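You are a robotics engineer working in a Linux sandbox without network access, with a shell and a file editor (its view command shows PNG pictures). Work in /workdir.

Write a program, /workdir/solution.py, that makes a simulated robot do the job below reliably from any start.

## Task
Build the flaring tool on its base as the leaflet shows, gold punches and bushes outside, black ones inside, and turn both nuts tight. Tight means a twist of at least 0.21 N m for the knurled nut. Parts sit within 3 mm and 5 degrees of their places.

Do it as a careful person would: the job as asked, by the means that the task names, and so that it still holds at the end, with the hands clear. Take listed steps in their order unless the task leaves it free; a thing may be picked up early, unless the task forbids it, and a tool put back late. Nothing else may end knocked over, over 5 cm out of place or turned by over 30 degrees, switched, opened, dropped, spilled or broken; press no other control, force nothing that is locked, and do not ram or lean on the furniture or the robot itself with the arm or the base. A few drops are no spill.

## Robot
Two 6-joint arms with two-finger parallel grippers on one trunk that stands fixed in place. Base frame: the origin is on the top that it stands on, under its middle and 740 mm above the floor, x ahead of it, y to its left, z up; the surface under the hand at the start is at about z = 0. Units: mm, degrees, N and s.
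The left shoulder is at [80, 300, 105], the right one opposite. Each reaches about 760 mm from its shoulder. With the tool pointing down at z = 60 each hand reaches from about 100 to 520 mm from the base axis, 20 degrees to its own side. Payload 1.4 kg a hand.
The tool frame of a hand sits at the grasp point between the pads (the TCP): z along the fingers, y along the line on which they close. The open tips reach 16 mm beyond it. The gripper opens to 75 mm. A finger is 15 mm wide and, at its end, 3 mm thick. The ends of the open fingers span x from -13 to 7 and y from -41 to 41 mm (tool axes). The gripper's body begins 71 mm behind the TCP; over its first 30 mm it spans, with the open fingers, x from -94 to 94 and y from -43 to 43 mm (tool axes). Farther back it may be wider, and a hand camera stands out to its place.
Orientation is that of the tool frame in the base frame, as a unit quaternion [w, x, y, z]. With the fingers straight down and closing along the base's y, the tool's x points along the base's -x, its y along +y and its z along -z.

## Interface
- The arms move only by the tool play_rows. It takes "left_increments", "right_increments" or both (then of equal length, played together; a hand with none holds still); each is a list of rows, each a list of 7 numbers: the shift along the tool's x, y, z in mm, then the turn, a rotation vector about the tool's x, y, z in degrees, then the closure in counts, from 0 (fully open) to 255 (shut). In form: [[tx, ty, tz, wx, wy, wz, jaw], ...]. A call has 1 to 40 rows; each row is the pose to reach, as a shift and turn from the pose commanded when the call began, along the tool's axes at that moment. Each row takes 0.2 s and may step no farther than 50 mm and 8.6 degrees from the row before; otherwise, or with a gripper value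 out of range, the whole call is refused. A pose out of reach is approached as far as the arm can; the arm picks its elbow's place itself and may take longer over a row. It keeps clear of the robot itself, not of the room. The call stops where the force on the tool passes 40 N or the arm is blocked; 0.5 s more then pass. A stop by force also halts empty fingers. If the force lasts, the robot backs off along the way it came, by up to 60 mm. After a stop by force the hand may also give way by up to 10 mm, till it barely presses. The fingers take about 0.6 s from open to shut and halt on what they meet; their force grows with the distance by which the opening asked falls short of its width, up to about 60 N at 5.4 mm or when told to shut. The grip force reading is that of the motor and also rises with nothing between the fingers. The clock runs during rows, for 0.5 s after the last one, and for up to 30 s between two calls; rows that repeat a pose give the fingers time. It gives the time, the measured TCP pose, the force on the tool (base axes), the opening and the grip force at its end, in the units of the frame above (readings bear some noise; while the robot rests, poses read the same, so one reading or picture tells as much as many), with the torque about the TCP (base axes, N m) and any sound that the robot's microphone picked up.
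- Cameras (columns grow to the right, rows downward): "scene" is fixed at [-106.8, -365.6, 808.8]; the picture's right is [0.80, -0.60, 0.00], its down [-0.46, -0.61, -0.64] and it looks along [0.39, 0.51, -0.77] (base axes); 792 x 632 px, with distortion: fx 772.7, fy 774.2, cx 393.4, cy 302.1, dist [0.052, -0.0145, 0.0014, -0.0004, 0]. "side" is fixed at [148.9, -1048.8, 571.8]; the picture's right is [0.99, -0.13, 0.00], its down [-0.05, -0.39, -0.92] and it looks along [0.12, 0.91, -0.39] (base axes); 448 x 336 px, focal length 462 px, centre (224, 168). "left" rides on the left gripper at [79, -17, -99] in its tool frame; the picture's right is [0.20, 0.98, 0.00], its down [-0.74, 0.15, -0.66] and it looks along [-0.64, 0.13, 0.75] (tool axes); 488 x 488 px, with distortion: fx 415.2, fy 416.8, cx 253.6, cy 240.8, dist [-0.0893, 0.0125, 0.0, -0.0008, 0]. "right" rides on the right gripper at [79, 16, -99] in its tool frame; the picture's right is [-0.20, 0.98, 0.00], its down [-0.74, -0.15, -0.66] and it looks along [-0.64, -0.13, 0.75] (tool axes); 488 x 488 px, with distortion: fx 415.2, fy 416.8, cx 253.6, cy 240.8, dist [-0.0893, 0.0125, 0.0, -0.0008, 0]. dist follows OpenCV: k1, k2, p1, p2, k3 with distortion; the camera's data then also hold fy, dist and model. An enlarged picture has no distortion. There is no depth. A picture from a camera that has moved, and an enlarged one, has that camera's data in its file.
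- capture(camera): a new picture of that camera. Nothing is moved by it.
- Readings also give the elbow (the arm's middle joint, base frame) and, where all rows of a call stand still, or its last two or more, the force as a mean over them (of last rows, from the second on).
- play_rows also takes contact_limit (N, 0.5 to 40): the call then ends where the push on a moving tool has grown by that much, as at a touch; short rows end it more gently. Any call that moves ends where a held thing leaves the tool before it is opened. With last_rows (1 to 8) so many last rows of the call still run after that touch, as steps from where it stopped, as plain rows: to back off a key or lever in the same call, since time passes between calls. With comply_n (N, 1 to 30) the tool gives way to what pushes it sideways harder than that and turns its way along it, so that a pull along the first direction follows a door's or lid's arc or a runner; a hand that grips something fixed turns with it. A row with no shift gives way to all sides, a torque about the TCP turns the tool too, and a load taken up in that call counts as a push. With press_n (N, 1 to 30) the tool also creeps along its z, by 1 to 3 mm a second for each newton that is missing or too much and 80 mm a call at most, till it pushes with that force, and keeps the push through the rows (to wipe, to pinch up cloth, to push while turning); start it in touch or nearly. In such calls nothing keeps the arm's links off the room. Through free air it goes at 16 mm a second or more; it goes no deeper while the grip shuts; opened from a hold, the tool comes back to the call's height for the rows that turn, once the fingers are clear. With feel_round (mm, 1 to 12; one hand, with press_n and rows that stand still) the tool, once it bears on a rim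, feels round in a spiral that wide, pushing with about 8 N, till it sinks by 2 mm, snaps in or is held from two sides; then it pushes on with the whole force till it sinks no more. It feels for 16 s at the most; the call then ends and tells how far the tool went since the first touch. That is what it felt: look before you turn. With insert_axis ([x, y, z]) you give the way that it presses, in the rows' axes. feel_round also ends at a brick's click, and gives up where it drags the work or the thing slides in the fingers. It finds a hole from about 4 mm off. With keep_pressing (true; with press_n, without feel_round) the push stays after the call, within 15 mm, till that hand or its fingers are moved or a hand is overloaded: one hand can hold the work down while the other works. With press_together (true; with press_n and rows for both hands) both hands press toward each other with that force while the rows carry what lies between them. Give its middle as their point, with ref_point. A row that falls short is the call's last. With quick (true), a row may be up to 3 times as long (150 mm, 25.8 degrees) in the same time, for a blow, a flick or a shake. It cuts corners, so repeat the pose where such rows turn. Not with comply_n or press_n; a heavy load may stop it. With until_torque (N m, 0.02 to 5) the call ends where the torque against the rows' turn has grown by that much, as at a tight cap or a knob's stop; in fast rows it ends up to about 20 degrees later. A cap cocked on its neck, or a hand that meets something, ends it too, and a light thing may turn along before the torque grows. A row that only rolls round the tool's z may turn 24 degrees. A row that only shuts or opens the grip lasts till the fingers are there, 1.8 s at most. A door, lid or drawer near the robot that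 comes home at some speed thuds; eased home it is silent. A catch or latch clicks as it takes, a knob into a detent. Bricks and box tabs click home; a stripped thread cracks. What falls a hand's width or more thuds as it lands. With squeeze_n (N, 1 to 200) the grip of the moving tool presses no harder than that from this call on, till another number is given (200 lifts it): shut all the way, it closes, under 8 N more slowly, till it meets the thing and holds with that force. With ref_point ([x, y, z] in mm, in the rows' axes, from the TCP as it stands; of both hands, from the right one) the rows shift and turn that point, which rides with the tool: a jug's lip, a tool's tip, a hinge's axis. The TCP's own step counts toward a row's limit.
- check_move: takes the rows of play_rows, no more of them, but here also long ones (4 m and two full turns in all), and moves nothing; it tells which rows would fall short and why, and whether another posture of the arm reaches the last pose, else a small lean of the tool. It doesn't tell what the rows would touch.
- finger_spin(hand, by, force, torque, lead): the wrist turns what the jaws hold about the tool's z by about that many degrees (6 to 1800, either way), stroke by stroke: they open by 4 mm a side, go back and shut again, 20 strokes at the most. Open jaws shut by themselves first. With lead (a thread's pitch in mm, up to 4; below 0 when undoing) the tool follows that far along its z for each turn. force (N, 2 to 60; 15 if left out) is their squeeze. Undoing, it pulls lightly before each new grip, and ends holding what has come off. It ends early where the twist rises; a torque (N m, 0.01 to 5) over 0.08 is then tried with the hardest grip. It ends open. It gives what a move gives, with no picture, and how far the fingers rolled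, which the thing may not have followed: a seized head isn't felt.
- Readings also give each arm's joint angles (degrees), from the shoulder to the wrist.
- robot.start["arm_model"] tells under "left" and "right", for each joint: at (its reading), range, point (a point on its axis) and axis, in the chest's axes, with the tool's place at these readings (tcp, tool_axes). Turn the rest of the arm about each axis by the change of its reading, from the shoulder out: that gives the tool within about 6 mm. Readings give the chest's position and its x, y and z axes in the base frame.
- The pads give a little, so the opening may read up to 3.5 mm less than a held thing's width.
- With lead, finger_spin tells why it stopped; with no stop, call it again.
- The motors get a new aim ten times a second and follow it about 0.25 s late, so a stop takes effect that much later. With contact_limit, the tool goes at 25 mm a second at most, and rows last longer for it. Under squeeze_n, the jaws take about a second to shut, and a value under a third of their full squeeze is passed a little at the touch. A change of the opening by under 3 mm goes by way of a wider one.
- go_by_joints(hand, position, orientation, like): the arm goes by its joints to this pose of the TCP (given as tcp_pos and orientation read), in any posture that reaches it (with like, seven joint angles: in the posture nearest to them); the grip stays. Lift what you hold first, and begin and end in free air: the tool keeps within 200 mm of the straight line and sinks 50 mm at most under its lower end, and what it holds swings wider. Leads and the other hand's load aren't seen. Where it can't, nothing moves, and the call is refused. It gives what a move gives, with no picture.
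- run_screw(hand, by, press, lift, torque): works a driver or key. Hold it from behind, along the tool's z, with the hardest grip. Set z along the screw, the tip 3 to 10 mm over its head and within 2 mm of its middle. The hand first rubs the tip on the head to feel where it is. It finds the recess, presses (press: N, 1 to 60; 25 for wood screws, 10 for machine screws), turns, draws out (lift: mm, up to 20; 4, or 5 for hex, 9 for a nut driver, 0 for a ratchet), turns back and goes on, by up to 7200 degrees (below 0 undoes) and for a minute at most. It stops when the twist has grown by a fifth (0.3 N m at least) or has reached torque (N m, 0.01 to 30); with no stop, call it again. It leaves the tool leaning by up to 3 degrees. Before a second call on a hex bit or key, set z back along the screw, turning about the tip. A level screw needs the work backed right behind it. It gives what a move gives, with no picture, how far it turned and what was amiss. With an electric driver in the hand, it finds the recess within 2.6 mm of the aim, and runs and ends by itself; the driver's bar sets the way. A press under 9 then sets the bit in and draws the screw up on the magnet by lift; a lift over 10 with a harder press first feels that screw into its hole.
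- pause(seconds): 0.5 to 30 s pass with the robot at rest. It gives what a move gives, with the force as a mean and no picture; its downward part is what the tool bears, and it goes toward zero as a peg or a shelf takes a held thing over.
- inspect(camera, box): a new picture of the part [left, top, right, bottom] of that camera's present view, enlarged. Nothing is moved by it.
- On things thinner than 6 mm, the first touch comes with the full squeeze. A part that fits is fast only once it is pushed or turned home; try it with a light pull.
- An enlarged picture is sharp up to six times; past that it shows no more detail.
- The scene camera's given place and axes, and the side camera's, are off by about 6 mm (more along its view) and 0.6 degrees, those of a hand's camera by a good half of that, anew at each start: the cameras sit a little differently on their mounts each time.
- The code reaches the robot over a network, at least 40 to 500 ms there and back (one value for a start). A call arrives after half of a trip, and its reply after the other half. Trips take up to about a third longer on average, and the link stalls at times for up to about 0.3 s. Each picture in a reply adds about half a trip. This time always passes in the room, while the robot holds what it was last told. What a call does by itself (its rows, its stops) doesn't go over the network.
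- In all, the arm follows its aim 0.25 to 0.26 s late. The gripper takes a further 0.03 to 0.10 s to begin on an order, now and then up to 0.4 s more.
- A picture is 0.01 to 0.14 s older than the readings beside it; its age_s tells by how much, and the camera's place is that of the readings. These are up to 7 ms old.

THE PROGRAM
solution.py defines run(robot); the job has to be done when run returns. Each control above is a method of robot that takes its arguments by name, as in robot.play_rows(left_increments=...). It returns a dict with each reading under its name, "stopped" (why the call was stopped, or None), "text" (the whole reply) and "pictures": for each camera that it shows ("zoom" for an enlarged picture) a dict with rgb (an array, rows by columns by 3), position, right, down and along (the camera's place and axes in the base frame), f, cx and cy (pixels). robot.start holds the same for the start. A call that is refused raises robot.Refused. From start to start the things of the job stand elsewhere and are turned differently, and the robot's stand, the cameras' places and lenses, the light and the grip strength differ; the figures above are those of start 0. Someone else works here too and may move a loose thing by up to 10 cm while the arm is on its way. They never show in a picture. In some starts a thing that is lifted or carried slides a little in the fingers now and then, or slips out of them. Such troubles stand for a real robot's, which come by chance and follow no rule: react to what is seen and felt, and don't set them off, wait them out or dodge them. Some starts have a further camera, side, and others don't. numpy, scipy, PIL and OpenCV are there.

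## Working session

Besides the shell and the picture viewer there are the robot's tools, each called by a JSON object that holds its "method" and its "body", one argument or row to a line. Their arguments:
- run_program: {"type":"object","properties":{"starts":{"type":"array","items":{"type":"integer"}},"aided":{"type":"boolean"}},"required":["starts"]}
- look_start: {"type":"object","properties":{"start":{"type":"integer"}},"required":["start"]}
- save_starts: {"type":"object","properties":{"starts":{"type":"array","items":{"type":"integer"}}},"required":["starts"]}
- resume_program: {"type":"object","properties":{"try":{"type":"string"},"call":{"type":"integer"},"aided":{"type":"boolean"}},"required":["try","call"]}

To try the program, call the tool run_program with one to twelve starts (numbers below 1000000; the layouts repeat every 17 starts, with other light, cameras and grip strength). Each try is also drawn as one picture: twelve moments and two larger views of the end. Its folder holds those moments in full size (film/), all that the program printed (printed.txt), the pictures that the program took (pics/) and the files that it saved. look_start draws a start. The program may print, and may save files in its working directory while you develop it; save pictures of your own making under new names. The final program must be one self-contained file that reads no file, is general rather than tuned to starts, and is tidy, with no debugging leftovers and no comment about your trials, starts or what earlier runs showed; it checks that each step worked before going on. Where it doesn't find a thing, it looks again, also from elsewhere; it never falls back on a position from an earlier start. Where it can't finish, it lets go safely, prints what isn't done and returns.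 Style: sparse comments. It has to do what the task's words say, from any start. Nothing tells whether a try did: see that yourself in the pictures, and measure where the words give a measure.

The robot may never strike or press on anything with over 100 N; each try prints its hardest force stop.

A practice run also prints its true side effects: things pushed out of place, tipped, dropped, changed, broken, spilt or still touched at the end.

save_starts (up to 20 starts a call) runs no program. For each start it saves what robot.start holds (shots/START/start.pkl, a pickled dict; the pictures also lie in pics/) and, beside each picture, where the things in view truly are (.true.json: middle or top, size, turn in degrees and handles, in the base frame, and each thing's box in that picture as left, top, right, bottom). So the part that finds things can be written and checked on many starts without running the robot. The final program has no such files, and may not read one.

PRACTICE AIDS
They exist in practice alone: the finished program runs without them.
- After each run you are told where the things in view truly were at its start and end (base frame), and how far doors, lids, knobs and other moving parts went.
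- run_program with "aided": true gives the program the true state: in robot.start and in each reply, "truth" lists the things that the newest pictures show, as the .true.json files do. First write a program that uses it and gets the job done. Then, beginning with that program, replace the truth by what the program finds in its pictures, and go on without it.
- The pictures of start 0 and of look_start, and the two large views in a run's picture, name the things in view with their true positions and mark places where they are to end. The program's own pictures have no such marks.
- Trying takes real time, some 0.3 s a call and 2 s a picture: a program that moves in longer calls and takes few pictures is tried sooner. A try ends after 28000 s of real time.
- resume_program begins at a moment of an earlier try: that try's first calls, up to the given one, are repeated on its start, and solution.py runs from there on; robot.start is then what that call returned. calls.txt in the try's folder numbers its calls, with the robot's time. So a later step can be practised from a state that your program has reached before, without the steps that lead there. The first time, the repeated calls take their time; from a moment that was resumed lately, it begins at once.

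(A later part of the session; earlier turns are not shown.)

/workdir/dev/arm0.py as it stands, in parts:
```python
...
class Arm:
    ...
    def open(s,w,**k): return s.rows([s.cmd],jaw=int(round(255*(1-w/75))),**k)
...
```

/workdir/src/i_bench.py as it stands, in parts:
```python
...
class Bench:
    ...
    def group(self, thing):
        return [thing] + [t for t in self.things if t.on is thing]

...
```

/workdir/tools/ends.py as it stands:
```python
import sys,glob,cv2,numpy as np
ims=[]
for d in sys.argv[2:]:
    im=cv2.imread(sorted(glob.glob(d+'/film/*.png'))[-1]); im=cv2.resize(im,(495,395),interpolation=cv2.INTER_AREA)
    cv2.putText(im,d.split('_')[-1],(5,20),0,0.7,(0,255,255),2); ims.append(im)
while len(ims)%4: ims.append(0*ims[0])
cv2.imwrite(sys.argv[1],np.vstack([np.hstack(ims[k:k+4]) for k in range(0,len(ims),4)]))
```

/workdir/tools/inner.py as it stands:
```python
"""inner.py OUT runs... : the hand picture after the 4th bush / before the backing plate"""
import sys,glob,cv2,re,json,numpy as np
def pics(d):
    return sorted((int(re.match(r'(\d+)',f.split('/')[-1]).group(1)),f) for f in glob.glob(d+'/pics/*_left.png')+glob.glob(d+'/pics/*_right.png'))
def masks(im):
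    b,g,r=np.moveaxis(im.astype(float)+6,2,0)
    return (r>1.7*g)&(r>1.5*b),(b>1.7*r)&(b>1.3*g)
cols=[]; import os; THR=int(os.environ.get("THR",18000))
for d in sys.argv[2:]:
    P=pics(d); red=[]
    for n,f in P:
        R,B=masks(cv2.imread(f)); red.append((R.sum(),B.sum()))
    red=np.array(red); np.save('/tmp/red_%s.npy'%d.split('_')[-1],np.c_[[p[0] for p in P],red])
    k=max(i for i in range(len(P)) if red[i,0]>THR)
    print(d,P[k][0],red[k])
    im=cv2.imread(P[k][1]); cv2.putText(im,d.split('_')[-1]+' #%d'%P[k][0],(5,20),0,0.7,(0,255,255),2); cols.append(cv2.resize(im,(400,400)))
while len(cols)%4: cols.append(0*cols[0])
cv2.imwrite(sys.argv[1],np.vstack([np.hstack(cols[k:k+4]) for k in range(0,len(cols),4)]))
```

View /workdir/viz/e40.png

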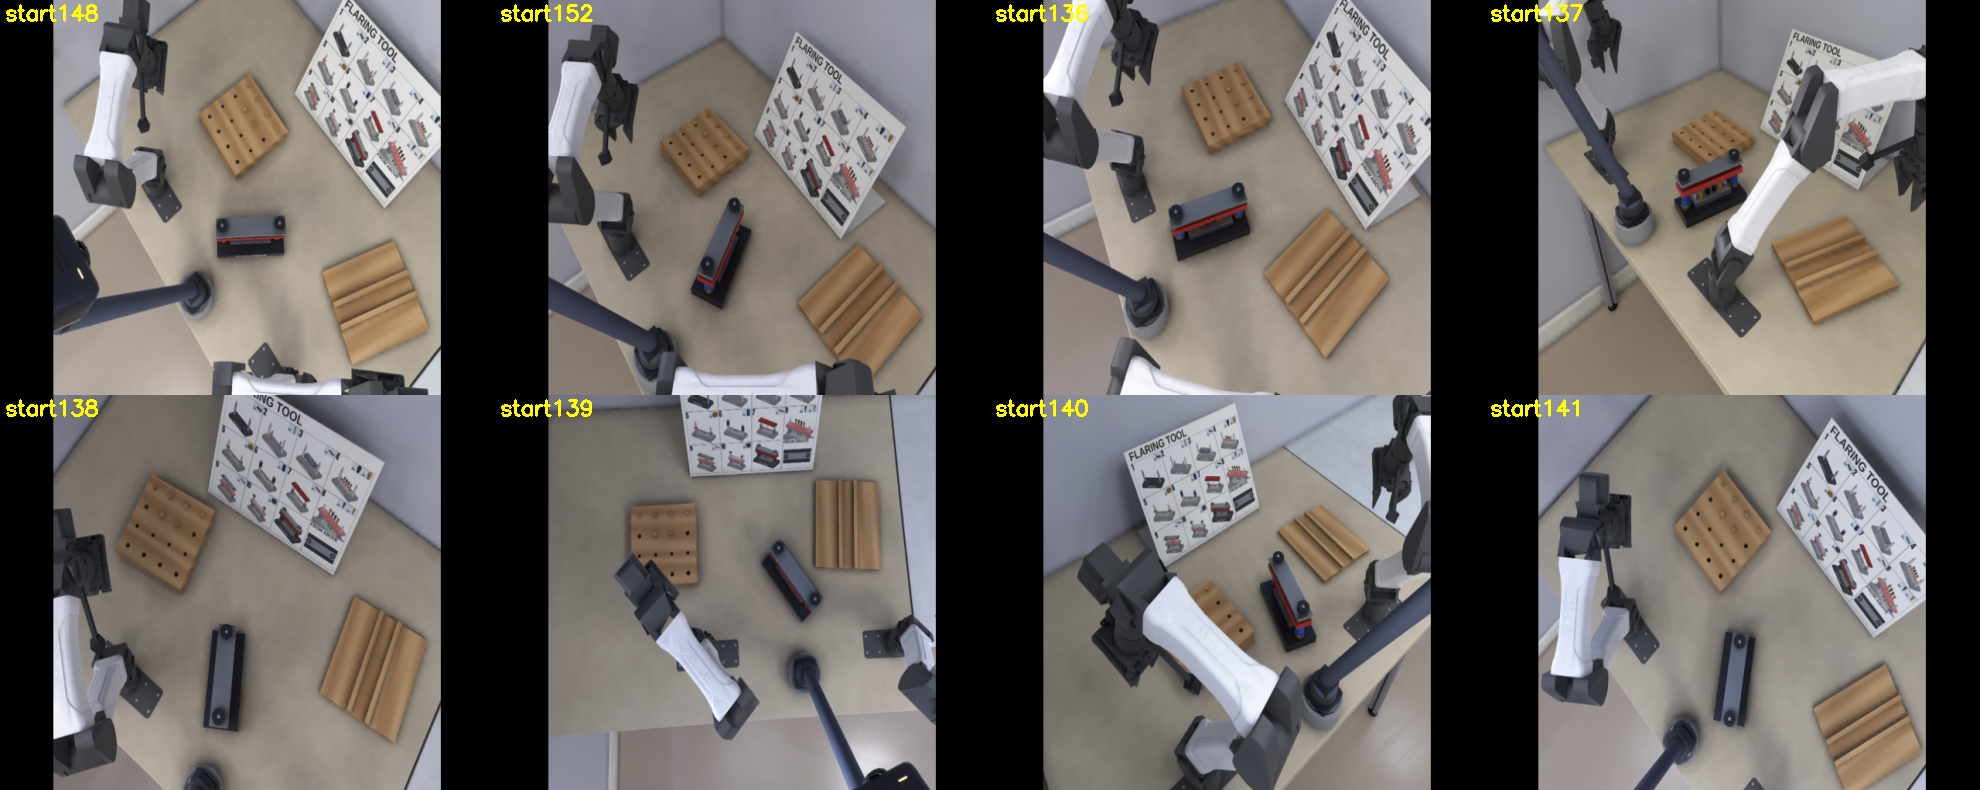

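View /workdir/viz/i40.png

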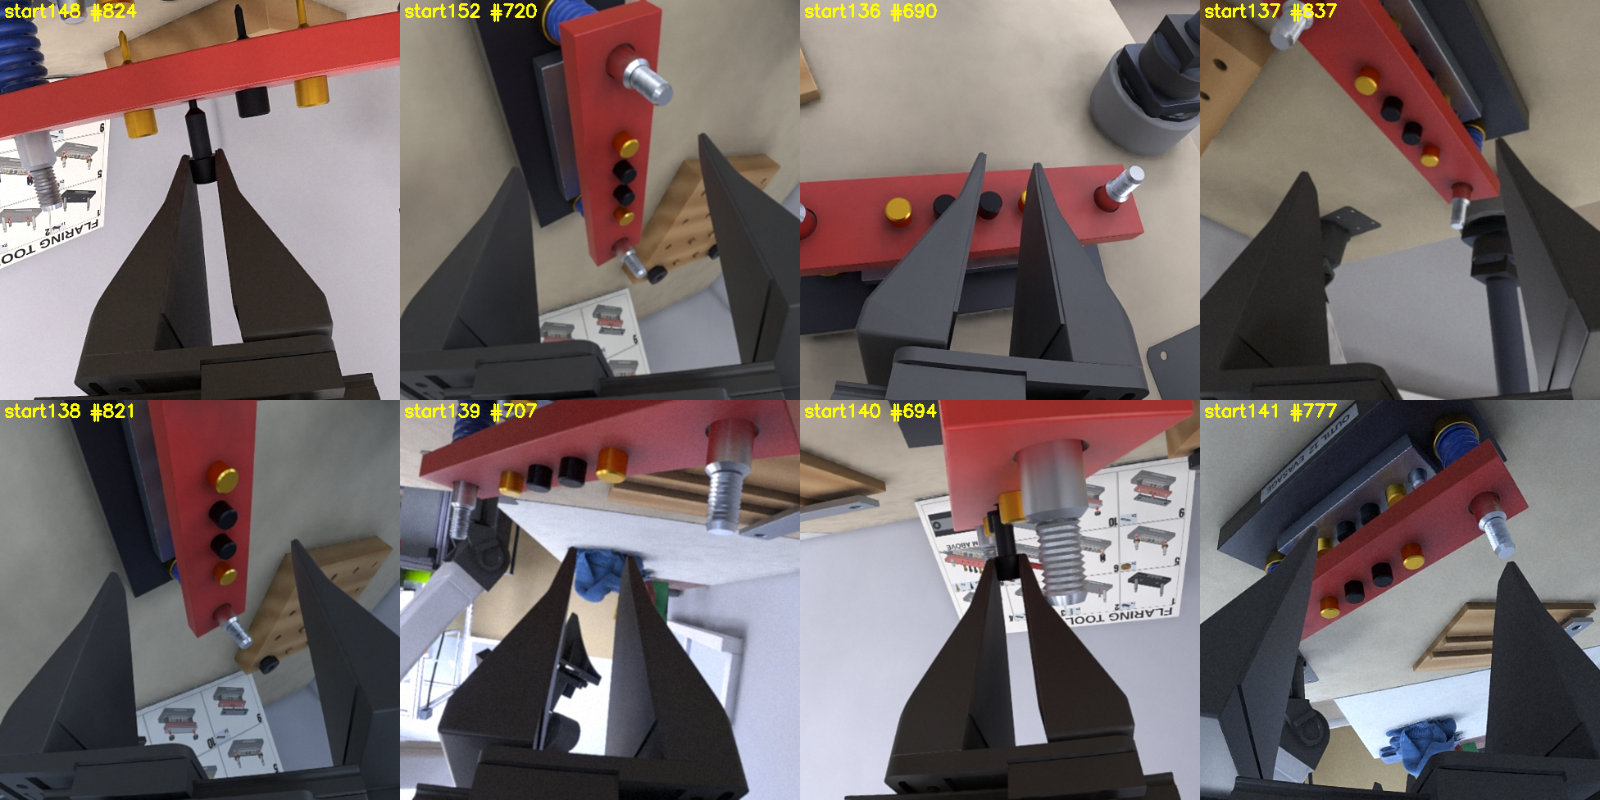

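{"method": "run_program", "body": {
  "starts": [142,143,144,145,146,147,149,151]
}}

```text
start 142: the program ran to its end; ended at 1571 s after 1026 calls; force stops 0; side effects: none; picture: runs/041_start142/film.png
truly, at the start (base frame, mm): tool base middle [314.0, 98.0, 58.0], turned -102.0 degrees; die plate middle [247.0, -341.0, 15.0], turned 138.0 degrees; punch plate middle [378.0, -262.0, 29.0], turned -78.0 degrees; backing plate middle [462.0, -245.0, 26.0], turned -78.0 degrees; gold die bush middle [267.0, 408.0, 34.0], turned -90.0 degrees; gold punch middle [267.0, -106.0, 5.0], turned 79.0 degrees; black die bush middle [267.0, 304.0, 34.0], turned -90.0 degrees; black punch middle [468.0, 190.0, 5.0], turned -59.0 degrees; black die bush middle [267.0, 252.0, 34.0], turned -90.0 degrees; black punch middle [172.0, 102.0, 5.0], turned -6.0 degrees; gold die bush middle [267.0, 356.0, 34.0], turned -90.0 degrees; gold punch middle [440.0, 55.0, 5.0], turned 62.0 degrees; dowel pin middle [459.0, 468.0, 20.0], turned -150.0 degrees; brass collar middle [371.0, 356.0, 40.0], turned -90.0 degrees; die spring middle [423.0, 356.0, 54.0], turned -90.0 degrees; dowel pin middle [195.0, 256.0, 20.0], turned 136.0 degrees
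truly, at the end (base frame, mm): tool base middle [274.0, 71.0, 58.0], turned -121.0 degrees; die plate middle [274.0, 71.0, 29.0], turned -121.0 degrees; punch plate middle [274.0, 71.0, 77.0], turned 59.0 degrees; backing plate middle [274.0, 71.0, 98.0], turned 59.0 degrees; gold punch middle [257.0, 42.0, 74.0], turned 171.0 degrees; black punch middle [268.0, 61.0, 74.0], turned 115.0 degrees; gold punch middle [291.0, 99.0, 74.0], turned -129.0 degrees; brass collar middle [315.0, 139.0, 27.0], turned -121.0 degrees; die spring middle [314.0, 139.0, 51.0], turned -136.0 degrees; dowel pin middle [248.0, 28.0, 26.0], turned 135.0 degrees; brass collar middle [232.0, 2.0, 27.0], turned 74.0 degrees; die spring middle [233.0, 2.0, 51.0], turned -151.0 degrees; knurled nut middle [315.0, 139.0, 110.0], turned 152.0 degrees; knurled nut middle [232.0, 2.0, 110.0], turned -129.0 degrees; tool parts block middle [345.0, 330.0, 21.0], turned -90.0 degrees; tool plate rest middle [378.0, -262.0, 11.0], turned -78.0 degrees
Setback at 881 s: the gold punch cannot be fitted as it is held
Done: the tool is built and both nuts are tight.

start 143: the program ran to its end; ended at 2296 s after 1265 calls; force stops 2, the hardest at 55 N; side effects: none; picture: runs/041_start143/film.png
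truly, at the start (base frame, mm): tool base middle [457.0, 64.0, 58.0], turned 100.0 degrees; die plate middle [275.0, -226.0, 13.0], turned -108.0 degrees; punch plate middle [430.0, -221.0, 29.0], turned -90.0 degrees; backing plate middle [516.0, -220.0, 26.0], turned -90.0 degrees; gold die bush middle [317.0, 458.0, 34.0], turned -90.0 degrees; gold punch middle [351.0, 148.0, 5.0], turned -88.0 degrees; black die bush middle [317.0, 354.0, 34.0], turned -90.0 degrees; black punch middle [482.0, 239.0, 5.0], turned 134.0 degrees; black die bush middle [317.0, 302.0, 34.0], turned -90.0 degrees; black punch middle [300.0, 191.0, 5.0], turned 176.0 degrees; gold die bush middle [317.0, 406.0, 34.0], turned -90.0 degrees; gold punch middle [124.0, 378.0, 5.0], turned -77.0 degrees; dowel pin middle [393.0, 499.0, 20.0], turned -114.0 degrees; brass collar middle [421.0, 406.0, 40.0], turned -90.0 degrees; die spring middle [473.0, 406.0, 54.0], turned -90.0 degrees; dowel pin middle [264.0, 510.0, 20.0], turned -141.0 degrees
truly, at the end (base frame, mm): tool base middle [235.0, 56.0, 58.0], turned -159.0 degrees; die plate middle [234.0, 56.0, 29.0], turned -159.0 degrees; punch plate middle [235.0, 56.0, 77.0], turned -159.0 degrees; backing plate middle [235.0, 56.0, 98.0], turned -159.0 degrees; gold die bush middle [204.0, 44.0, 35.0], turned -129.0 degrees; gold punch middle [266.0, 68.0, 74.0], turned -21.0 degrees; black die bush middle [224.0, 52.0, 35.0], turned -114.0 degrees; black die bush middle [244.0, 60.0, 35.0], turned -144.0 degrees; black punch middle [245.0, 60.0, 74.0], turned -23.0 degrees; gold die bush middle [265.0, 68.0, 35.0], turned 127.0 degrees; dowel pin middle [188.0, 38.0, 26.0], turned 174.0 degrees; brass collar middle [160.0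, 27.0, 27.0], turned -175.0 degrees; die spring middle [160.0, 27.0, 51.0], turned -173.0 degrees; dowel pin middle [281.0, 74.0, 26.0], turned 133.0 degrees; brass collar middle [309.0, 85.0, 27.0], turned -144.0 degrees; die spring middle [309.0, 85.0, 51.0], turned -129.0 degrees
Setback at 1514 s: the gold punch did not come up
Done: the tool is built and both nuts are tight.

start 144: the program ran to its end; ended at 1764 s after 1035 calls; force stops 0; side effects: none; picture: runs/041_start144/film.png
truly, at the start (base frame, mm): tool base middle [481.0, -73.0, 58.0], turned -75.0 degrees; die plate middle [217.0, -171.0, 7.0], turned -153.0 degrees; punch plate middle [375.0, -392.0, 29.0], turned -88.0 degrees; backing plate middle [461.0, -389.0, 26.0], turned -88.0 degrees; gold die bush middle [332.0, 244.0, 34.0], turned -86.0 degrees; gold punch middle [352.0, -232.0, 5.0], turned 153.0 degrees; black die bush middle [339.0, 140.0, 34.0], turned -86.0 degrees; black punch middle [392.0, 347.0, 5.0], turned -145.0 degrees; black die bush middle [342.0, 88.0, 34.0], turned -86.0 degrees; black punch middle [640.0, 213.0, 5.0], turned -157.0 degrees; gold die bush middle [335.0, 192.0, 34.0], turned -86.0 degrees; gold punch middle [245.0, 321.0, 5.0], turned 74.0 degrees; dowel pin middle [427.0, 306.0, 20.0], turned 3.0 degrees; brass collar middle [439.0, 199.0, 40.0], turned -86.0 degrees; die spring middle [491.0, 202.0, 54.0], turned -86.0 degrees; dowel pin middle [260.0, 43.0, 20.0], turned 7.0 degrees
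truly, at the end (base frame, mm): tool base middle [204.0, -54.0, 58.0], turned -14.0 degrees; die plate middle [204.0, -54.0, 29.0], turned -14.0 degrees; punch plate middle [204.0, -55.0, 77.0], turned -14.0 degrees; backing plate middle [204.0, -55.0, 98.0], turned -14.0 degrees; gold die bush middle [172.0, -46.0, 35.0], turned -120.0 degrees; black die bush middle [193.0, -51.0, 35.0], turned -104.0 degrees; black die bush middle [214.0, -57.0, 35.0], turned -102.0 degrees; gold die bush middle [236.0, -62.0, 35.0], turned -119.0 degrees; dowel pin middle [252.0, -67.0, 26.0], turned -58.0 degrees; brass collar middle [127.0, -34.0, 27.0], turned -149.0 degrees; die spring middle [127.0, -34.0, 51.0], turned -164.0 degrees; dowel pin middle [155.0, -42.0, 26.0], turned -174.0 degrees; brass collar middle [281.0, -74.0, 27.0], turned -119.0 degrees; die spring middle [281.0, -75.0, 51.0], turned -134.0 degrees; knurled nut middle [127.0, -34.0, 110.0], turned 110.0 degrees; knurled nut middle [281.0, -74.0, 110.0], turned -94.0 degrees
Setback at 987 s: the black punch is not where it was
Done: the tool is built and both nuts are tight.

start 145: the program ran to its end; ended at 1763 s after 1143 calls; force stops 0; side effects: none; picture: runs/041_start145/film.png
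truly, at the start (base frame, mm): tool base middle [387.0, 209.0, 58.0], turned -87.0 degrees; die plate middle [240.0, 70.0, 7.0], turned -97.0 degrees; punch plate middle [230.0, -228.0, 16.0], turned 134.0 degrees; backing plate middle [458.0, -185.0, 26.0], turned -90.0 degrees; gold die bush middle [267.0, 508.0, 34.0], turned -90.0 degrees; gold punch middle [380.0, 606.0, 5.0], turned 34.0 degrees; black die bush middle [267.0, 404.0, 34.0], turned -90.0 degrees; black punch middle [263.0, 321.0, 25.0], turned 47.0 degrees; black die bush middle [267.0, 352.0, 34.0], turned -90.0 degrees; black punch middle [279.0, 265.0, 5.0], turned 118.0 degrees; gold die bush middle [267.0, 456.0, 34.0], turned -90.0 degrees; gold punch middle [204.0, 305.0, 5.0], turned -44.0 degrees; dowel pin middle [301.0, 548.0, 20.0], turned -93.0 degrees; brass collar middle [371.0, 456.0, 40.0], turned -90.0 degrees; die spring middle [423.0, 456.0, 54.0], turned -90.0 degrees; dowel pin middle [497.0, 274.0, 20.0], turned -27.0 degrees
truly, at the end (base frame, mm): tool base middle [218.0, 41.0, 58.0], turned -134.0 degrees; die plate middle [219.0, 41.0, 29.0], turned -134.0 degrees; punch plate middle [219.0, 41.0, 77.0], turned -134.0 degrees; backing plate middle [218.0, 41.0, 98.0], turned -134.0 degrees; black punch middle [211.0, 33.0, 74.0], turned -88.0 degrees; black punch middle [226.0, 49.0, 74.0], turned -11.0 degrees; gold punch middle [196.0, 18.0, 74.0], turned -117.0 degrees; brass collar middle [275.0, 98.0, 27.0], turned -149.0 degrees; die spring middle [275.0, 98.0, 51.0], turned -164.0 degrees; dowel pin middle [184.0, 5.0, 26.0], turned -131.0 degrees; brass collar middle [163.0, -16.0, 27.0], turned 46.0 degrees; die spring middle [162.0, -16.0, 51.0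], turned -179.0 degrees; knurled nut middle [274.0, 98.0, 110.0], turned 127.0 degrees; knurled nut middle [163.0, -16.0, 110.0], turned -179.0 degrees; tool parts block middle [345.0, 430.0, 21.0], turned -90.0 degrees; tool plate rest middle [373.0, -185.0, 11.0], turned -90.0 degrees
Setback at 313 s: the fingers met something beside the dowel
Setback at 410 s: the die plate did not come up
Setback at 872 s: the fingers met something beside the punch plate
Done: the tool is built and both nuts are tight.

start 146: the program ran to its end; ended at 1638 s after 1028 calls; force stops 0; side effects: none; picture: runs/041_start146/film.png
truly, at the start (base frame, mm): tool base middle [361.0, 112.0, 58.0], turned 50.0 degrees; die plate middle [229.0, -188.0, 7.0], turned -96.0 degrees; punch plate middle [368.0, -138.0, 13.0], turned -163.0 degrees; backing plate middle [567.0, -245.0, 26.0], turned -83.0 degrees; gold die bush middle [317.0, 458.0, 34.0], turned -90.0 degrees; gold punch middle [503.0, 171.0, 5.0], turned -64.0 degrees; black die bush middle [317.0, 354.0, 34.0], turned -90.0 degrees; black punch middle [251.0, 287.0, 5.0], turned -124.0 degrees; black die bush middle [317.0, 302.0, 34.0], turned -90.0 degrees; black punch middle [531.0, 441.0, 5.0], turned -147.0 degrees; gold die bush middle [317.0, 406.0, 34.0], turned -90.0 degrees; gold punch middle [337.0, 230.0, 5.0], turned -100.0 degrees; dowel pin middle [259.0, 462.0, 20.0], turned 118.0 degrees; brass collar middle [421.0, 406.0, 40.0], turned -90.0 degrees; die spring middle [473.0, 406.0, 54.0], turned -90.0 degrees; dowel pin middle [211.0, 178.0, 20.0], turned 74.0 degrees
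truly, at the end (base frame, mm): tool base middle [231.0, 78.0, 58.0], turned 22.0 degrees; die plate middle [232.0, 78.0, 29.0], turned -158.0 degrees; punch plate middle [231.0, 78.0, 77.0], turned 22.0 degrees; backing plate middle [231.0, 78.0, 98.0], turned 22.0 degrees; dowel pin middle [185.0, 58.0, 26.0], turned 110.0 degrees; brass collar middle [305.0, 108.0, 27.0], turned -157.0 degrees; die spring middle [305.0, 108.0, 51.0], turned -142.0 degrees; dowel pin middle [278.0, 97.0, 26.0], turned -69.0 degrees; brass collar middle [157.0, 47.0, 27.0], turned -173.0 degrees; die spring middle [158.0, 47.0, 51.0], turned -172.0 degrees; knurled nut middle [157.0, 47.0, 110.0], turned -172.0 degrees; knurled nut middle [305.0, 108.0, 109.0], turned 91.0 degrees; tool parts block middle [395.0, 380.0, 21.0], turned -90.0 degrees; tool plate rest middle [482.0, -255.0, 11.0], turned -83.0 degrees
Setback at 1063 s: the nut did not come up
Done: the tool is built and both nuts are tight.

start 147: the program ran to its end; ended at 1649 s after 1031 calls; force stops 0; side effects: none; picture: runs/041_start147/film.png
truly, at the start (base frame, mm): tool base middle [484.0, -95.0, 58.0], turned -73.0 degrees; die plate middle [342.0, -208.0, 7.0], turned 131.0 degrees; punch plate middle [205.0, -334.0, 7.0], turned 84.0 degrees; backing plate middle [469.0, -377.0, 26.0], turned -92.0 degrees; gold die bush middle [305.0, 289.0, 34.0], turned -96.0 degrees; gold punch middle [541.0, 91.0, 5.0], turned -176.0 degrees; black die bush middle [295.0, 185.0, 34.0], turned -96.0 degrees; black punch middle [486.0, 49.0, 5.0], turned -94.0 degrees; black die bush middle [289.0, 134.0, 34.0], turned -96.0 degrees; black punch middle [243.0, 7.0, 5.0], turned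 100.0 degrees; gold die bush middle [300.0, 237.0, 34.0], turned -96.0 degrees; gold punch middle [202.0, 204.0, 5.0], turned -85.0 degrees; dowel pin middle [502.0, 343.0, 20.0], turned -25.0 degrees; brass collar middle [403.0, 227.0, 40.0], turned -96.0 degrees; die spring middle [455.0, 222.0, 54.0], turned -96.0 degrees; dowel pin middle [203.0, 126.0, 20.0], turned -112.0 degrees
truly, at the end (base frame, mm): tool base middle [230.0, -75.0, 58.0], turned -12.0 degrees; die plate middle [230.0, -74.0, 29.0], turned 168.0 degrees; punch plate middle [230.0, -75.0, 77.0], turned -12.0 degrees; backing plate middle [230.0, -74.0, 98.0], turned 168.0 degrees; gold punch middle [263.0, -81.0, 74.0], turned 18.0 degrees; black punch middle [241.0, -77.0, 74.0], turned -30.0 degrees; black punch middle [220.0, -72.0, 74.0], turned 173.0 degrees; gold punch middle [198.0, -68.0, 74.0], turned 135.0 degrees; brass collar middle [308.0, -91.0, 27.0], turned -146.0 degrees; die spring middle [151.0, -58.0, 51.0], turned -162.0 degrees; brass collar middle [152.0, -59.0, 27.0], turned -162.0 degrees; die spring middle [308.0, -91.0, 51.0], turned -132.0 degrees; knurled nut middle [152.0, -59.0, 110.0], turned 137.0 degrees; knurled nut middle [308.0, -91.0, 110.0], turned 156.0 degrees; tool plate rest middle [383.0, -374.0, 11.0], turned -92.0 degrees; tool parts block middle [375.0, 203.0, 21.0], turned -96.0 degrees
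Setback at 898 s: the fingers met something beside the gold punch
Setback at 930 s: the fingers met something beside the gold punch
Done: the tool is built and both nuts are tight.

start 149: the program ran to its end; ended at 1650 s after 1061 calls; force stops 0; side effects: none; picture: runs/041_start149/film.png
truly, at the start (base frame, mm): tool base middle [514.0, -134.0, 58.0], turned -87.0 degrees; die plate middle [316.0, -498.0, 15.0], turned 129.0 degrees; punch plate middle [339.0, -180.0, 7.0], turned 28.0 degrees; backing plate middle [558.0, -479.0, 26.0], turned -100.0 degrees; gold die bush middle [317.0, 258.0, 34.0], turned -90.0 degrees; gold punch middle [210.0, 157.0, 5.0], turned -78.0 degrees; black die bush middle [317.0, 154.0, 34.0], turned -90.0 degrees; black punch middle [362.0, 5.0, 5.0], turned 87.0 degrees; black die bush middle [317.0, 102.0, 34.0], turned -90.0 degrees; black punch middle [506.0, 43.0, 5.0], turned 115.0 degrees; gold die bush middle [317.0, 206.0, 34.0], turned -90.0 degrees; gold punch middle [218.0, 339.0, 5.0], turned -34.0 degrees; dowel pin middle [406.0, 64.0, 20.0], turned -176.0 degrees; brass collar middle [421.0, 206.0, 40.0], turned -90.0 degrees; die spring middle [473.0, 206.0, 54.0], turned -90.0 degrees; dowel pin middle [523.0, 305.0, 20.0], turned -65.0 degrees
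truly, at the end (base frame, mm): tool base middle [208.0, -46.0, 58.0], turned 144.0 degrees; die plate middle [208.0, -46.0, 29.0], turned -36.0 degrees; punch plate middle [208.0, -46.0, 77.0], turned -36.0 degrees; backing plate middle [208.0, -47.0, 98.0], turned -36.0 degrees; gold punch middle [181.0, -27.0, 74.0], turned -26.0 degrees; black punch middle [217.0, -53.0, 74.0], turned 15.0 degrees; black punch middle [199.0, -40.0, 74.0], turned -46.0 degrees; dowel pin middle [167.0, -17.0, 26.0], turned -50.0 degrees; brass collar middle [273.0, -93.0, 27.0], turned -141.0 degrees; die spring middle [273.0, -93.0, 51.0], turned -141.0 degrees; brass collar middle [143.0, 0.0, 27.0], turned -156.0 degrees; die spring middle [143.0, 0.0, 51.0], turned -156.0 degrees; knurled nut middle [273.0, -93.0, 110.0], turned 117.0 degrees; knurled nut middle [143.0, 0.0, 110.0], turned -129.0 degrees; tool plate rest middle [473.0, -463.0, 11.0], turned -100.0 degrees; tool parts block middle [395.0, 180.0, 21.0], turned -90.0 degrees
Done: the tool is built and both nuts are tight.

start 151: the program ran to its end; ended at 1887 s after 1132 calls; force stops 0; side effects: none; picture: runs/041_start151/film.png
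truly, at the start (base frame, mm): tool base middle [455.0, 166.0, 58.0], turned -85.0 degrees; die plate middle [160.0, -89.0, 7.0], turned 106.0 degrees; punch plate middle [271.0, 93.0, 7.0], turned 133.0 degrees; backing plate middle [519.0, -176.0, 26.0], turned -84.0 degrees; gold die bush middle [168.0, 400.0, 34.0], turned -95.0 degrees; gold punch middle [421.0, 528.0, 5.0], turned 46.0 degrees; black die bush middle [158.0, 297.0, 34.0], turned -95.0 degrees; black punch middle [285.0, 486.0, 5.0], turned -151.0 degrees; black die bush middle [153.0, 245.0, 34.0], turned -95.0 degrees; gold die bush middle [163.0, 349.0, 34.0], turned -95.0 degrees; gold punch middle [538.0, 493.0, 5.0], turned -125.0 degrees; dowel pin middle [172.0, 529.0, 20.0], turned -107.0 degrees; brass collar middle [266.0, 339.0, 40.0], turned -95.0 degrees; die spring middle [318.0, 334.0, 54.0], turned -95.0 degrees; dowel pin middle [305.0, 556.0, 20.0], turned 131.0 degrees; brass collar middle [262.0, 287.0, 40.0], turned -95.0 degrees
truly, at the end (base frame, mm): tool base middle [242.0, 14.0, 58.0], turned -138.0 degrees; die plate middle [242.0, 14.0, 29.0], turned 42.0 degrees; punch plate middle [242.0, 13.0, 77.0], turned -138.0 degrees; backing plate middle [242.0, 14.0, 98.0], turned -138.0 degrees; black die bush middle [251.0, 21.0, 35.0], turned 58.0 degrees; dowel pin middle [279.0, 47.0, 26.0], turned 144.0 degrees; brass collar middle [301.0, 67.0, 27.0], turned 88.0 degrees; die spring middle [301.0, 67.0, 51.0], turned -153.0 degrees; brass collar middle [183.0, -40.0, 27.0], turned 72.0 degrees; die spring middle [183.0, -40.0, 51.0], turned -168.0 degrees; knurled nut middle [301.0, 68.0, 110.0], turned 97.0 degrees; knurled nut middle [183.0, -40.0, 110.0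], turned -105.0 degrees; tool parts block middle [238.0, 316.0, 21.0], turned -95.0 degrees; tool plate rest middle [434.0, -185.0, 11.0], turned -84.0 degrees
Setback at 1167 s: the black punch cannot be fitted as it is held
Done: the tool is built and both nuts are tight.
```

```bash
cd /workdir; R=$(for n in 142 143 144 145 146 147 149 151; do echo runs/041_start$n; done); python3 tools/ends.py viz/e41.png $R; python3 tools/inner.py viz/i41.png $R; for d in runs/040_* runs/041_*; do echo "== $d"; grep -n -i -E "left the tool|blocked|force|thud|crack|slid" $d/calls.txt | grep -v -i "contact_limit" | cut -c1-230 | head -8; done; head -c 900 runs/041_start143/calls.txt; cat tools/sheet.py
```

```text
runs/041_start142 781 [38844    42]
runs/041_start143 993 [27832  5217]
runs/041_start144 789 [26394    70]
runs/041_start145 888 [21039  2047]
runs/041_start146 734 [25519   221]
runs/041_start147 776 [28081  4471]
runs/041_start149 791 [28533     0]
runs/041_start151 887 [30137  3222]
== runs/040_start136
== runs/040_start137
== runs/040_start138
== runs/040_start139
== runs/040_start140
== runs/040_start141
== runs/040_start148
== runs/040_start152
== runs/041_start142
== runs/041_start143
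== runs/041_start144
== runs/041_start145
== runs/041_start146
== runs/041_start147
== runs/041_start149
== runs/041_start151
1 6.3 s play_rows
2 11.7 s play_rows
3 11.9 s capture
4 12.5 s inspect
5 13.0 s inspect
6 13.4 s inspect
7 13.9 s inspect
8 14.4 s inspect
9 14.8 s inspect
10 15.3 s inspect
11 15.7 s inspect
12 16.2 s inspect
13 16.7 s inspect
14 17.1 s inspect
15 17.6 s inspect
16 18.0 s inspect
17 18.7 s inspect
18 19.1 s inspect
19 19.6 s inspect
20 24.9 s play_rows
21 27.0 s play_rows
22 27.3 s capture
23 27.8 s inspect
24 28.3 s inspect
25 28.8 s inspect
26 30.9 s play_rows
27 31.4 s capture
28 31.8 s inspect
29 39.6 s play_rows
30 39.9 s inspect
31 40.5 s capture
32 48.4 s play_rows
33 48.7 s capture
34 52.8 s play_rows
35 53.1 s capture
36 59.5 s play_rows
37 59.8 s capture
38 66.7 s play_rows
39 67.0 s capture
40 70.4 s play_rows
41 70.7 s capture
42 75.1 s play_rows
43 75.4 s capture
44 79.0 s play_rows
45 83.5 s play_rows
46 83.8 s inspect
47 84.3 s capture
48 94.0 s play_rows
49 94.2 s captur"""sheet.py OUT run t0 t1 [size] [cols] [scene]: the pictures between two robot times"""
import sys,glob,cv2,re,numpy as np
out,d,t0,t1=sys.argv[1],sys.argv[2],float(sys.argv[3]),float(sys.argv[4]); S=int(sys.argv[5]) if len(sys.argv)>5 else 300; C=int(sys.argv[6]) if len(sys.argv)>6 else 6
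T=[(int(l.split()[0]),float(l.split()[1])) for l in open(d+'/calls.txt') if l[0].isdigit() and l.split()[-1] in('capture','inspect')]
P=sorted((int(re.match(r'(\d+)',f.split('/')[-1]).group(1)),f) for f in glob.glob(d+'/pics/*.png')); P=[p for p in P if p[0]]
assert len(P)==len(T),(len(P),len(T))
ims=[]
for (n,f),(c,t) in zip(P,T):
    if t0<=t<=t1:
        im=cv2.imread(f)
        if im.shape[0]!=im.shape[1] and not (len(sys.argv)>7 and 'scene' in f): continue
        im=cv2.resize(im,(S,S),interpolation=cv2.INTER_AREA); cv2.putText(im,'#%d %ds %s'%(n,t,f.split('_')[-1][0]),(3,16),0,0.55,(0,255,255),2); ims.append(im)
print(len(ims))
while len(ims)%C: ims.append(0*ims[0])
cv2.imwrite(out,np.vstack([np.hstack(ims[k:k+C]) for k in range(0,len(ims),C)]))
```

View /workdir/viz/e41.png

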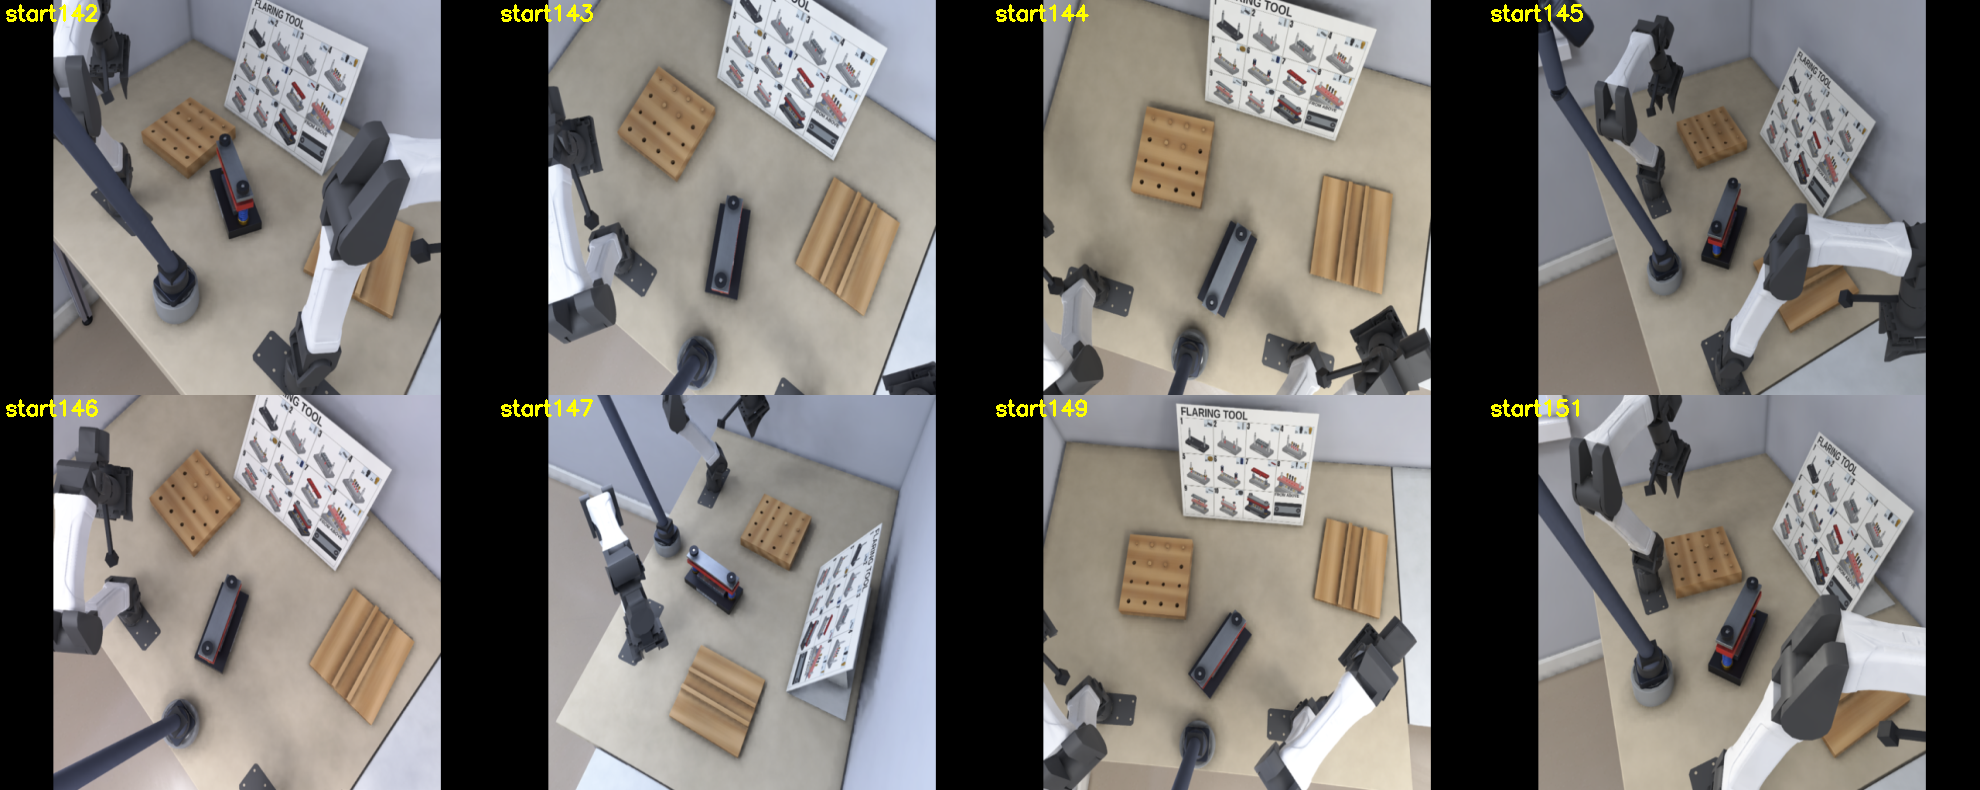

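View /workdir/viz/i41.png

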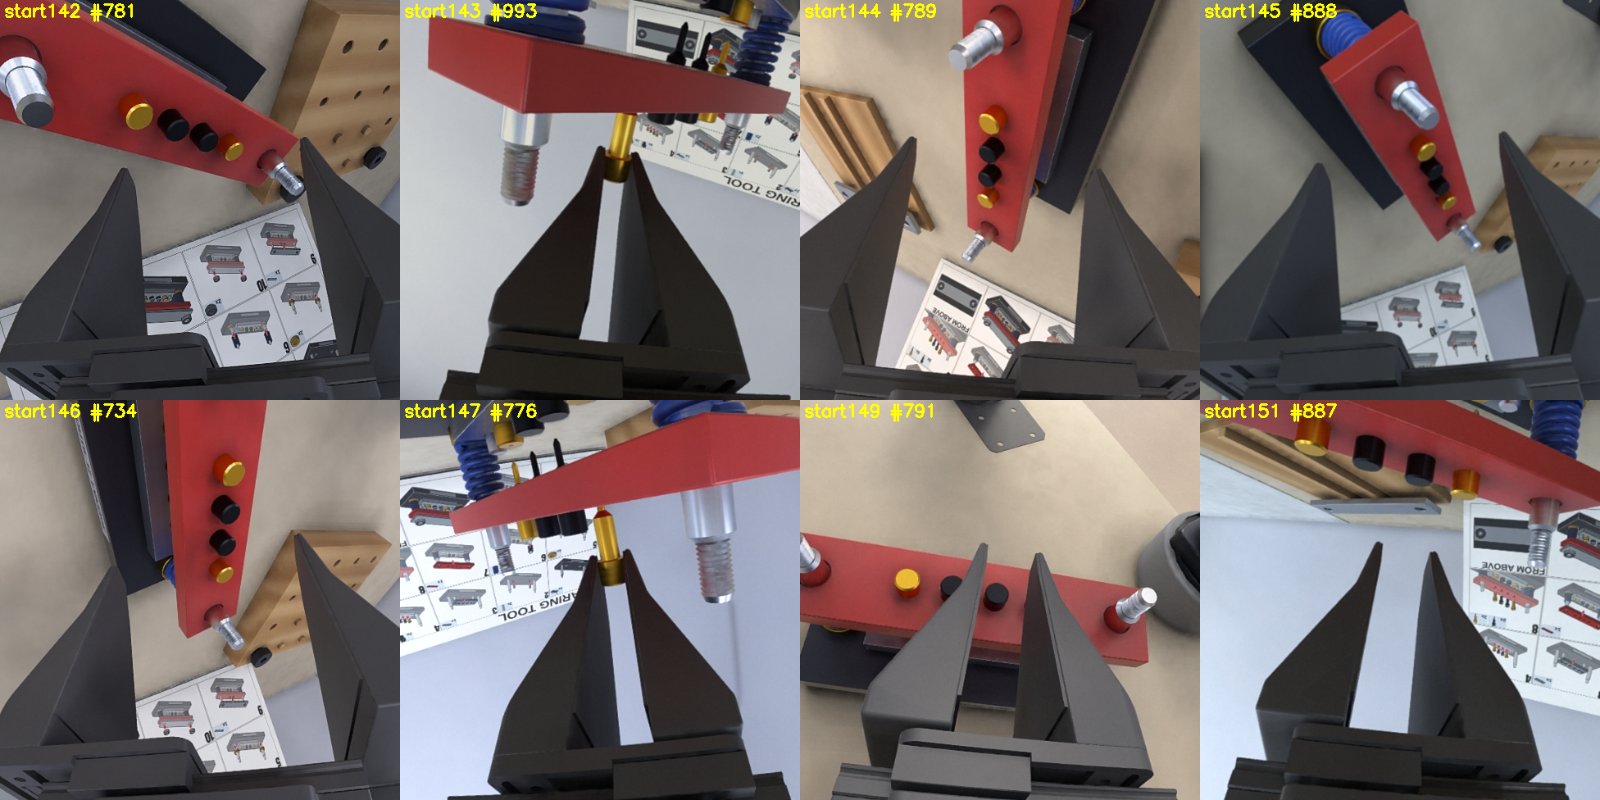

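```bash
cd /workdir; python3 - <<'EOF'
import glob,cv2,re,numpy as np
def pics(d):
    T=[float(l.split()[1]) for l in open(d+'/calls.txt') if l[0].isdigit() and l.split()[-1] in('capture','inspect')]
    P=sorted((int(re.match(r'(\d+)',f.split('/')[-1]).group(1)),f) for f in glob.glob(d+'/pics/*.png')); P=[p for p in P if p[0]]
    return [(t,f) for (n,f),t in zip(P,T)]
rows=[]
for d,t0 in (('041_start143',1514),('040_start138',1135),('041_start145',410),('041_start146',1063),('040_start137',1493)):
    L=[(t,f) for t,f in pics('runs/'+d) if 'left' in f or 'right' in f]
    sel=[x for x in L if x[0]<=t0][-3:]+[x for x in L if x[0]>t0][:4]; row=[]
    for t,f in sel:
        im=cv2.resize(cv2.imread(f),(270,270),interpolation=cv2.INTER_AREA); cv2.putText(im,'%s %ds'%(d[-3:],t),(3,18),0,0.6,(0,255,255),2); row.append(im)
    rows.append(np.hstack(row))
cv2.imwrite('viz/s41.png',np.vstack(rows))
# last hand picture with gold and no blue or red before the collars: bushes in the die plate
ims=[]
for d in sorted(glob.glob('runs/04[01]_start*')):
    L=[(t,f) for t,f in pics(d) if ('left' in f or 'right' in f) and t>350]
    def blue(f):
        im=cv2.imread(f).astype(int); return ((im[...,0]>im[...,2]*2+30)&(im[...,0]>im[...,1]*1.4))[150:400,170:330].sum()
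    k=next(i for i,(t,f) in enumerate(L) if i>20 and all(blue(L[j][1])>1500 for j in (i,i+2,i+3,i+4)))
    t,f=L[k-3]
    im=cv2.resize(cv2.imread(f),(400,400),interpolation=cv2.INTER_AREA); cv2.putText(im,'%s %ds'%(d[-3:],t),(3,18),0,0.6,(0,255,255),2); ims.append(im)
cv2.imwrite('viz/b41.png',np.vstack([np.hstack(ims[k:k+4]) for k in range(0,16,4)]))
EOF
awk '$2>1485 && $2<1540' runs/041_start143/calls.txt | tr '\n' ';'
```

```text
849 1493.4 s play_rows;850 1498.0 s play_rows;851 1498.3 s inspect;852 1500.3 s play_rows;853 1500.6 s inspect;854 1502.7 s play_rows;855 1503.7 s play_rows;856 1504.8 s play_rows;857 1505.8 s play_rows;858 1507.0 s play_rows;859 1508.2 s play_rows;860 1509.5 s play_rows;861 1511.0 s play_rows;862 1512.3 s play_rows;863 1513.5 s play_rows;864 1514.7 s play_rows;865 1516.1 s play_rows;866 1517.1 s play_rows;867 1519.5 s play_rows;868 1519.8 s inspect;869 1525.7 s play_rows;870 1526.0 s inspect;871 1529.1 s play_rows;872 1531.0 s play_rows;873 1532.2 s play_rows;874 1533.4 s play_rows;875 1535.4 s play_rows;876 1535.7 s inspect;877 1537.4 s play_rows;Traceback (most recent call last):
  File "<stdin>", line 20, in <module>
StopIteration
```

View /workdir/viz/s41.png

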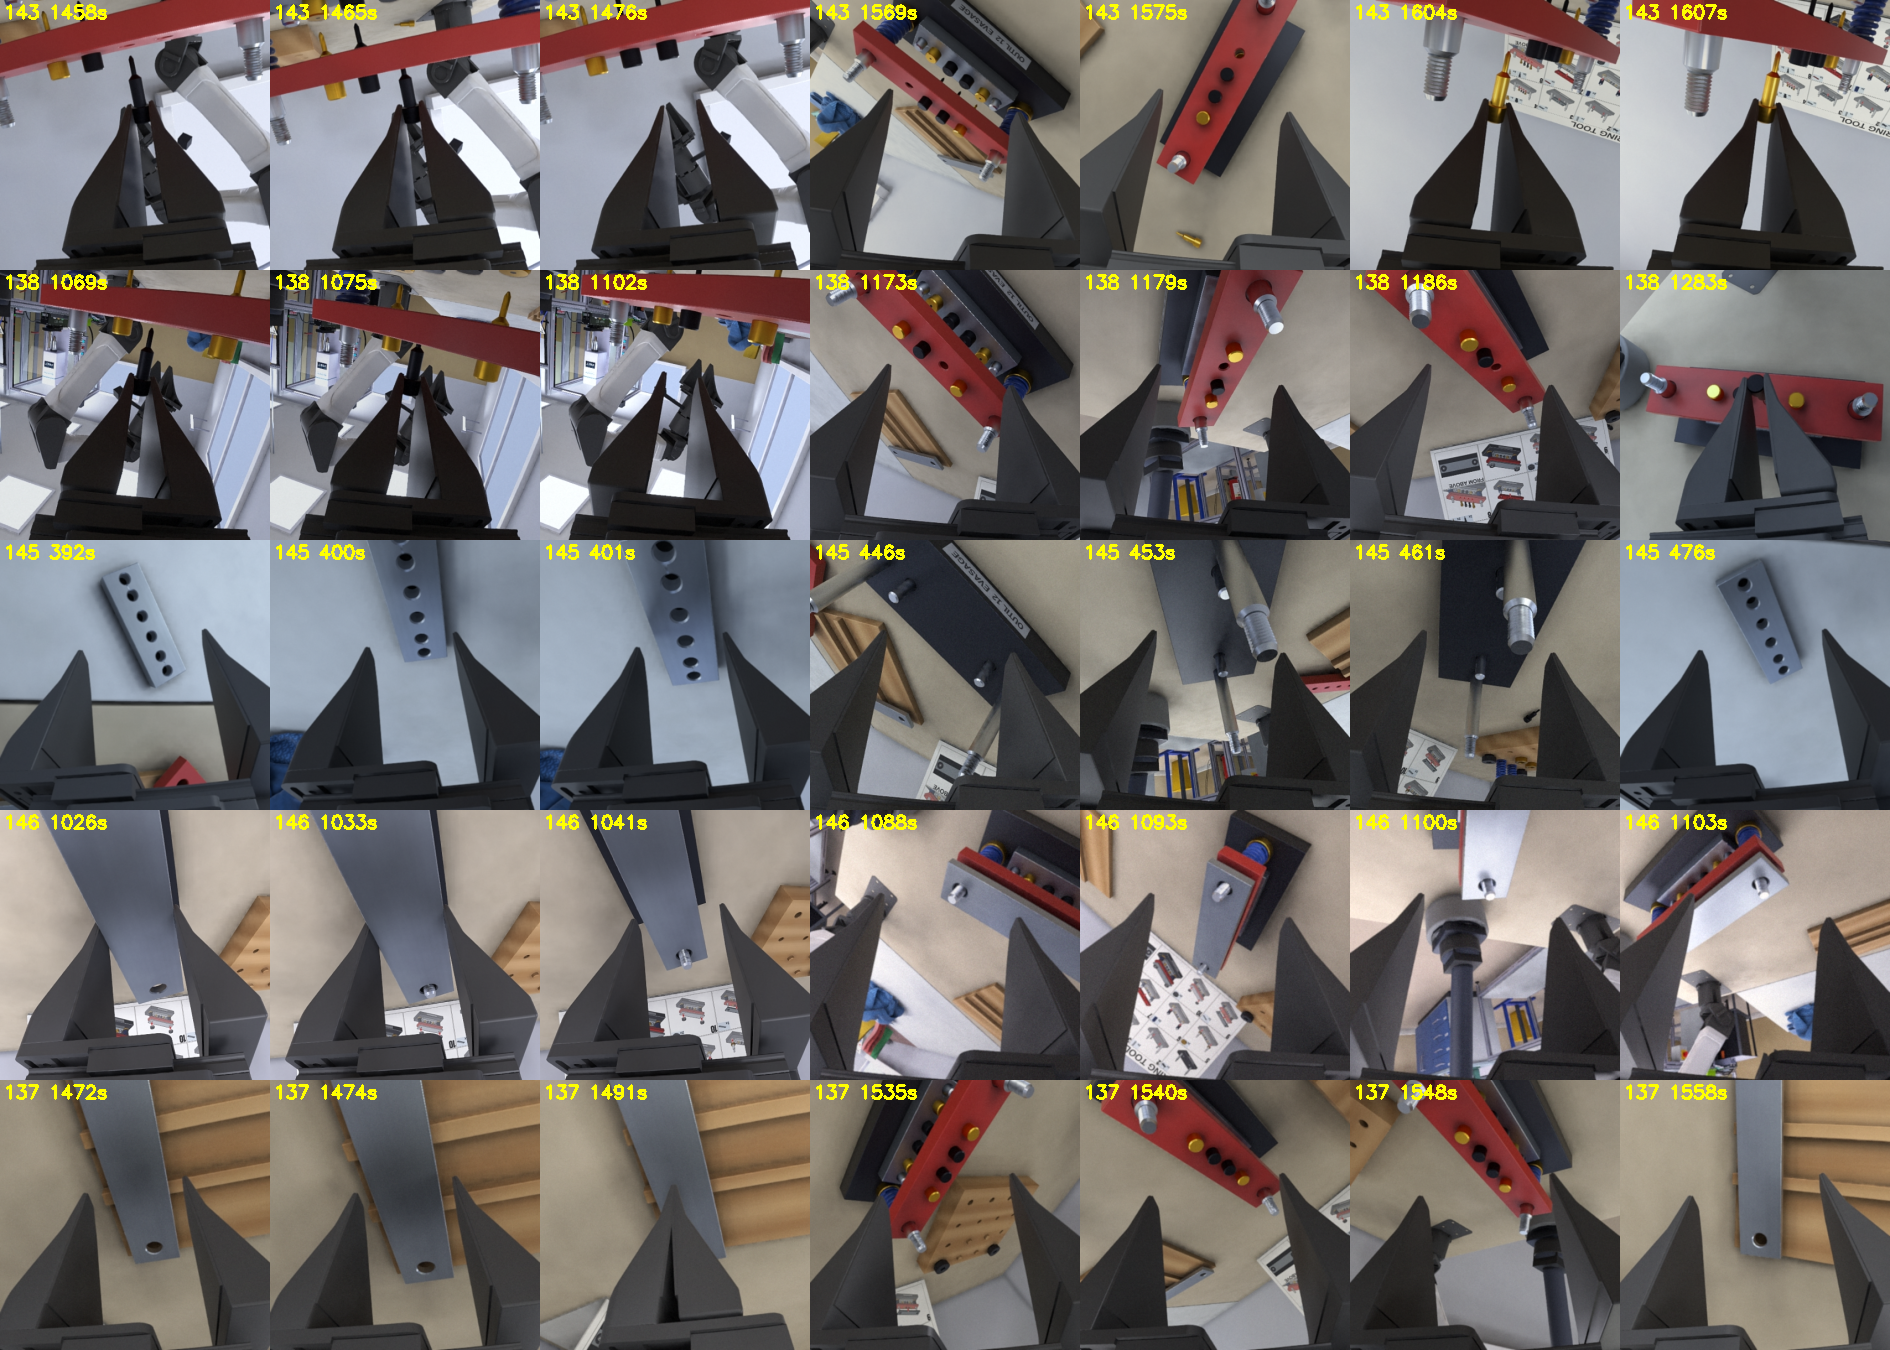

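View /workdir/viz/b41.png

```text
The path /workdir/viz/b41.png does not exist. Please provide a valid path.
```

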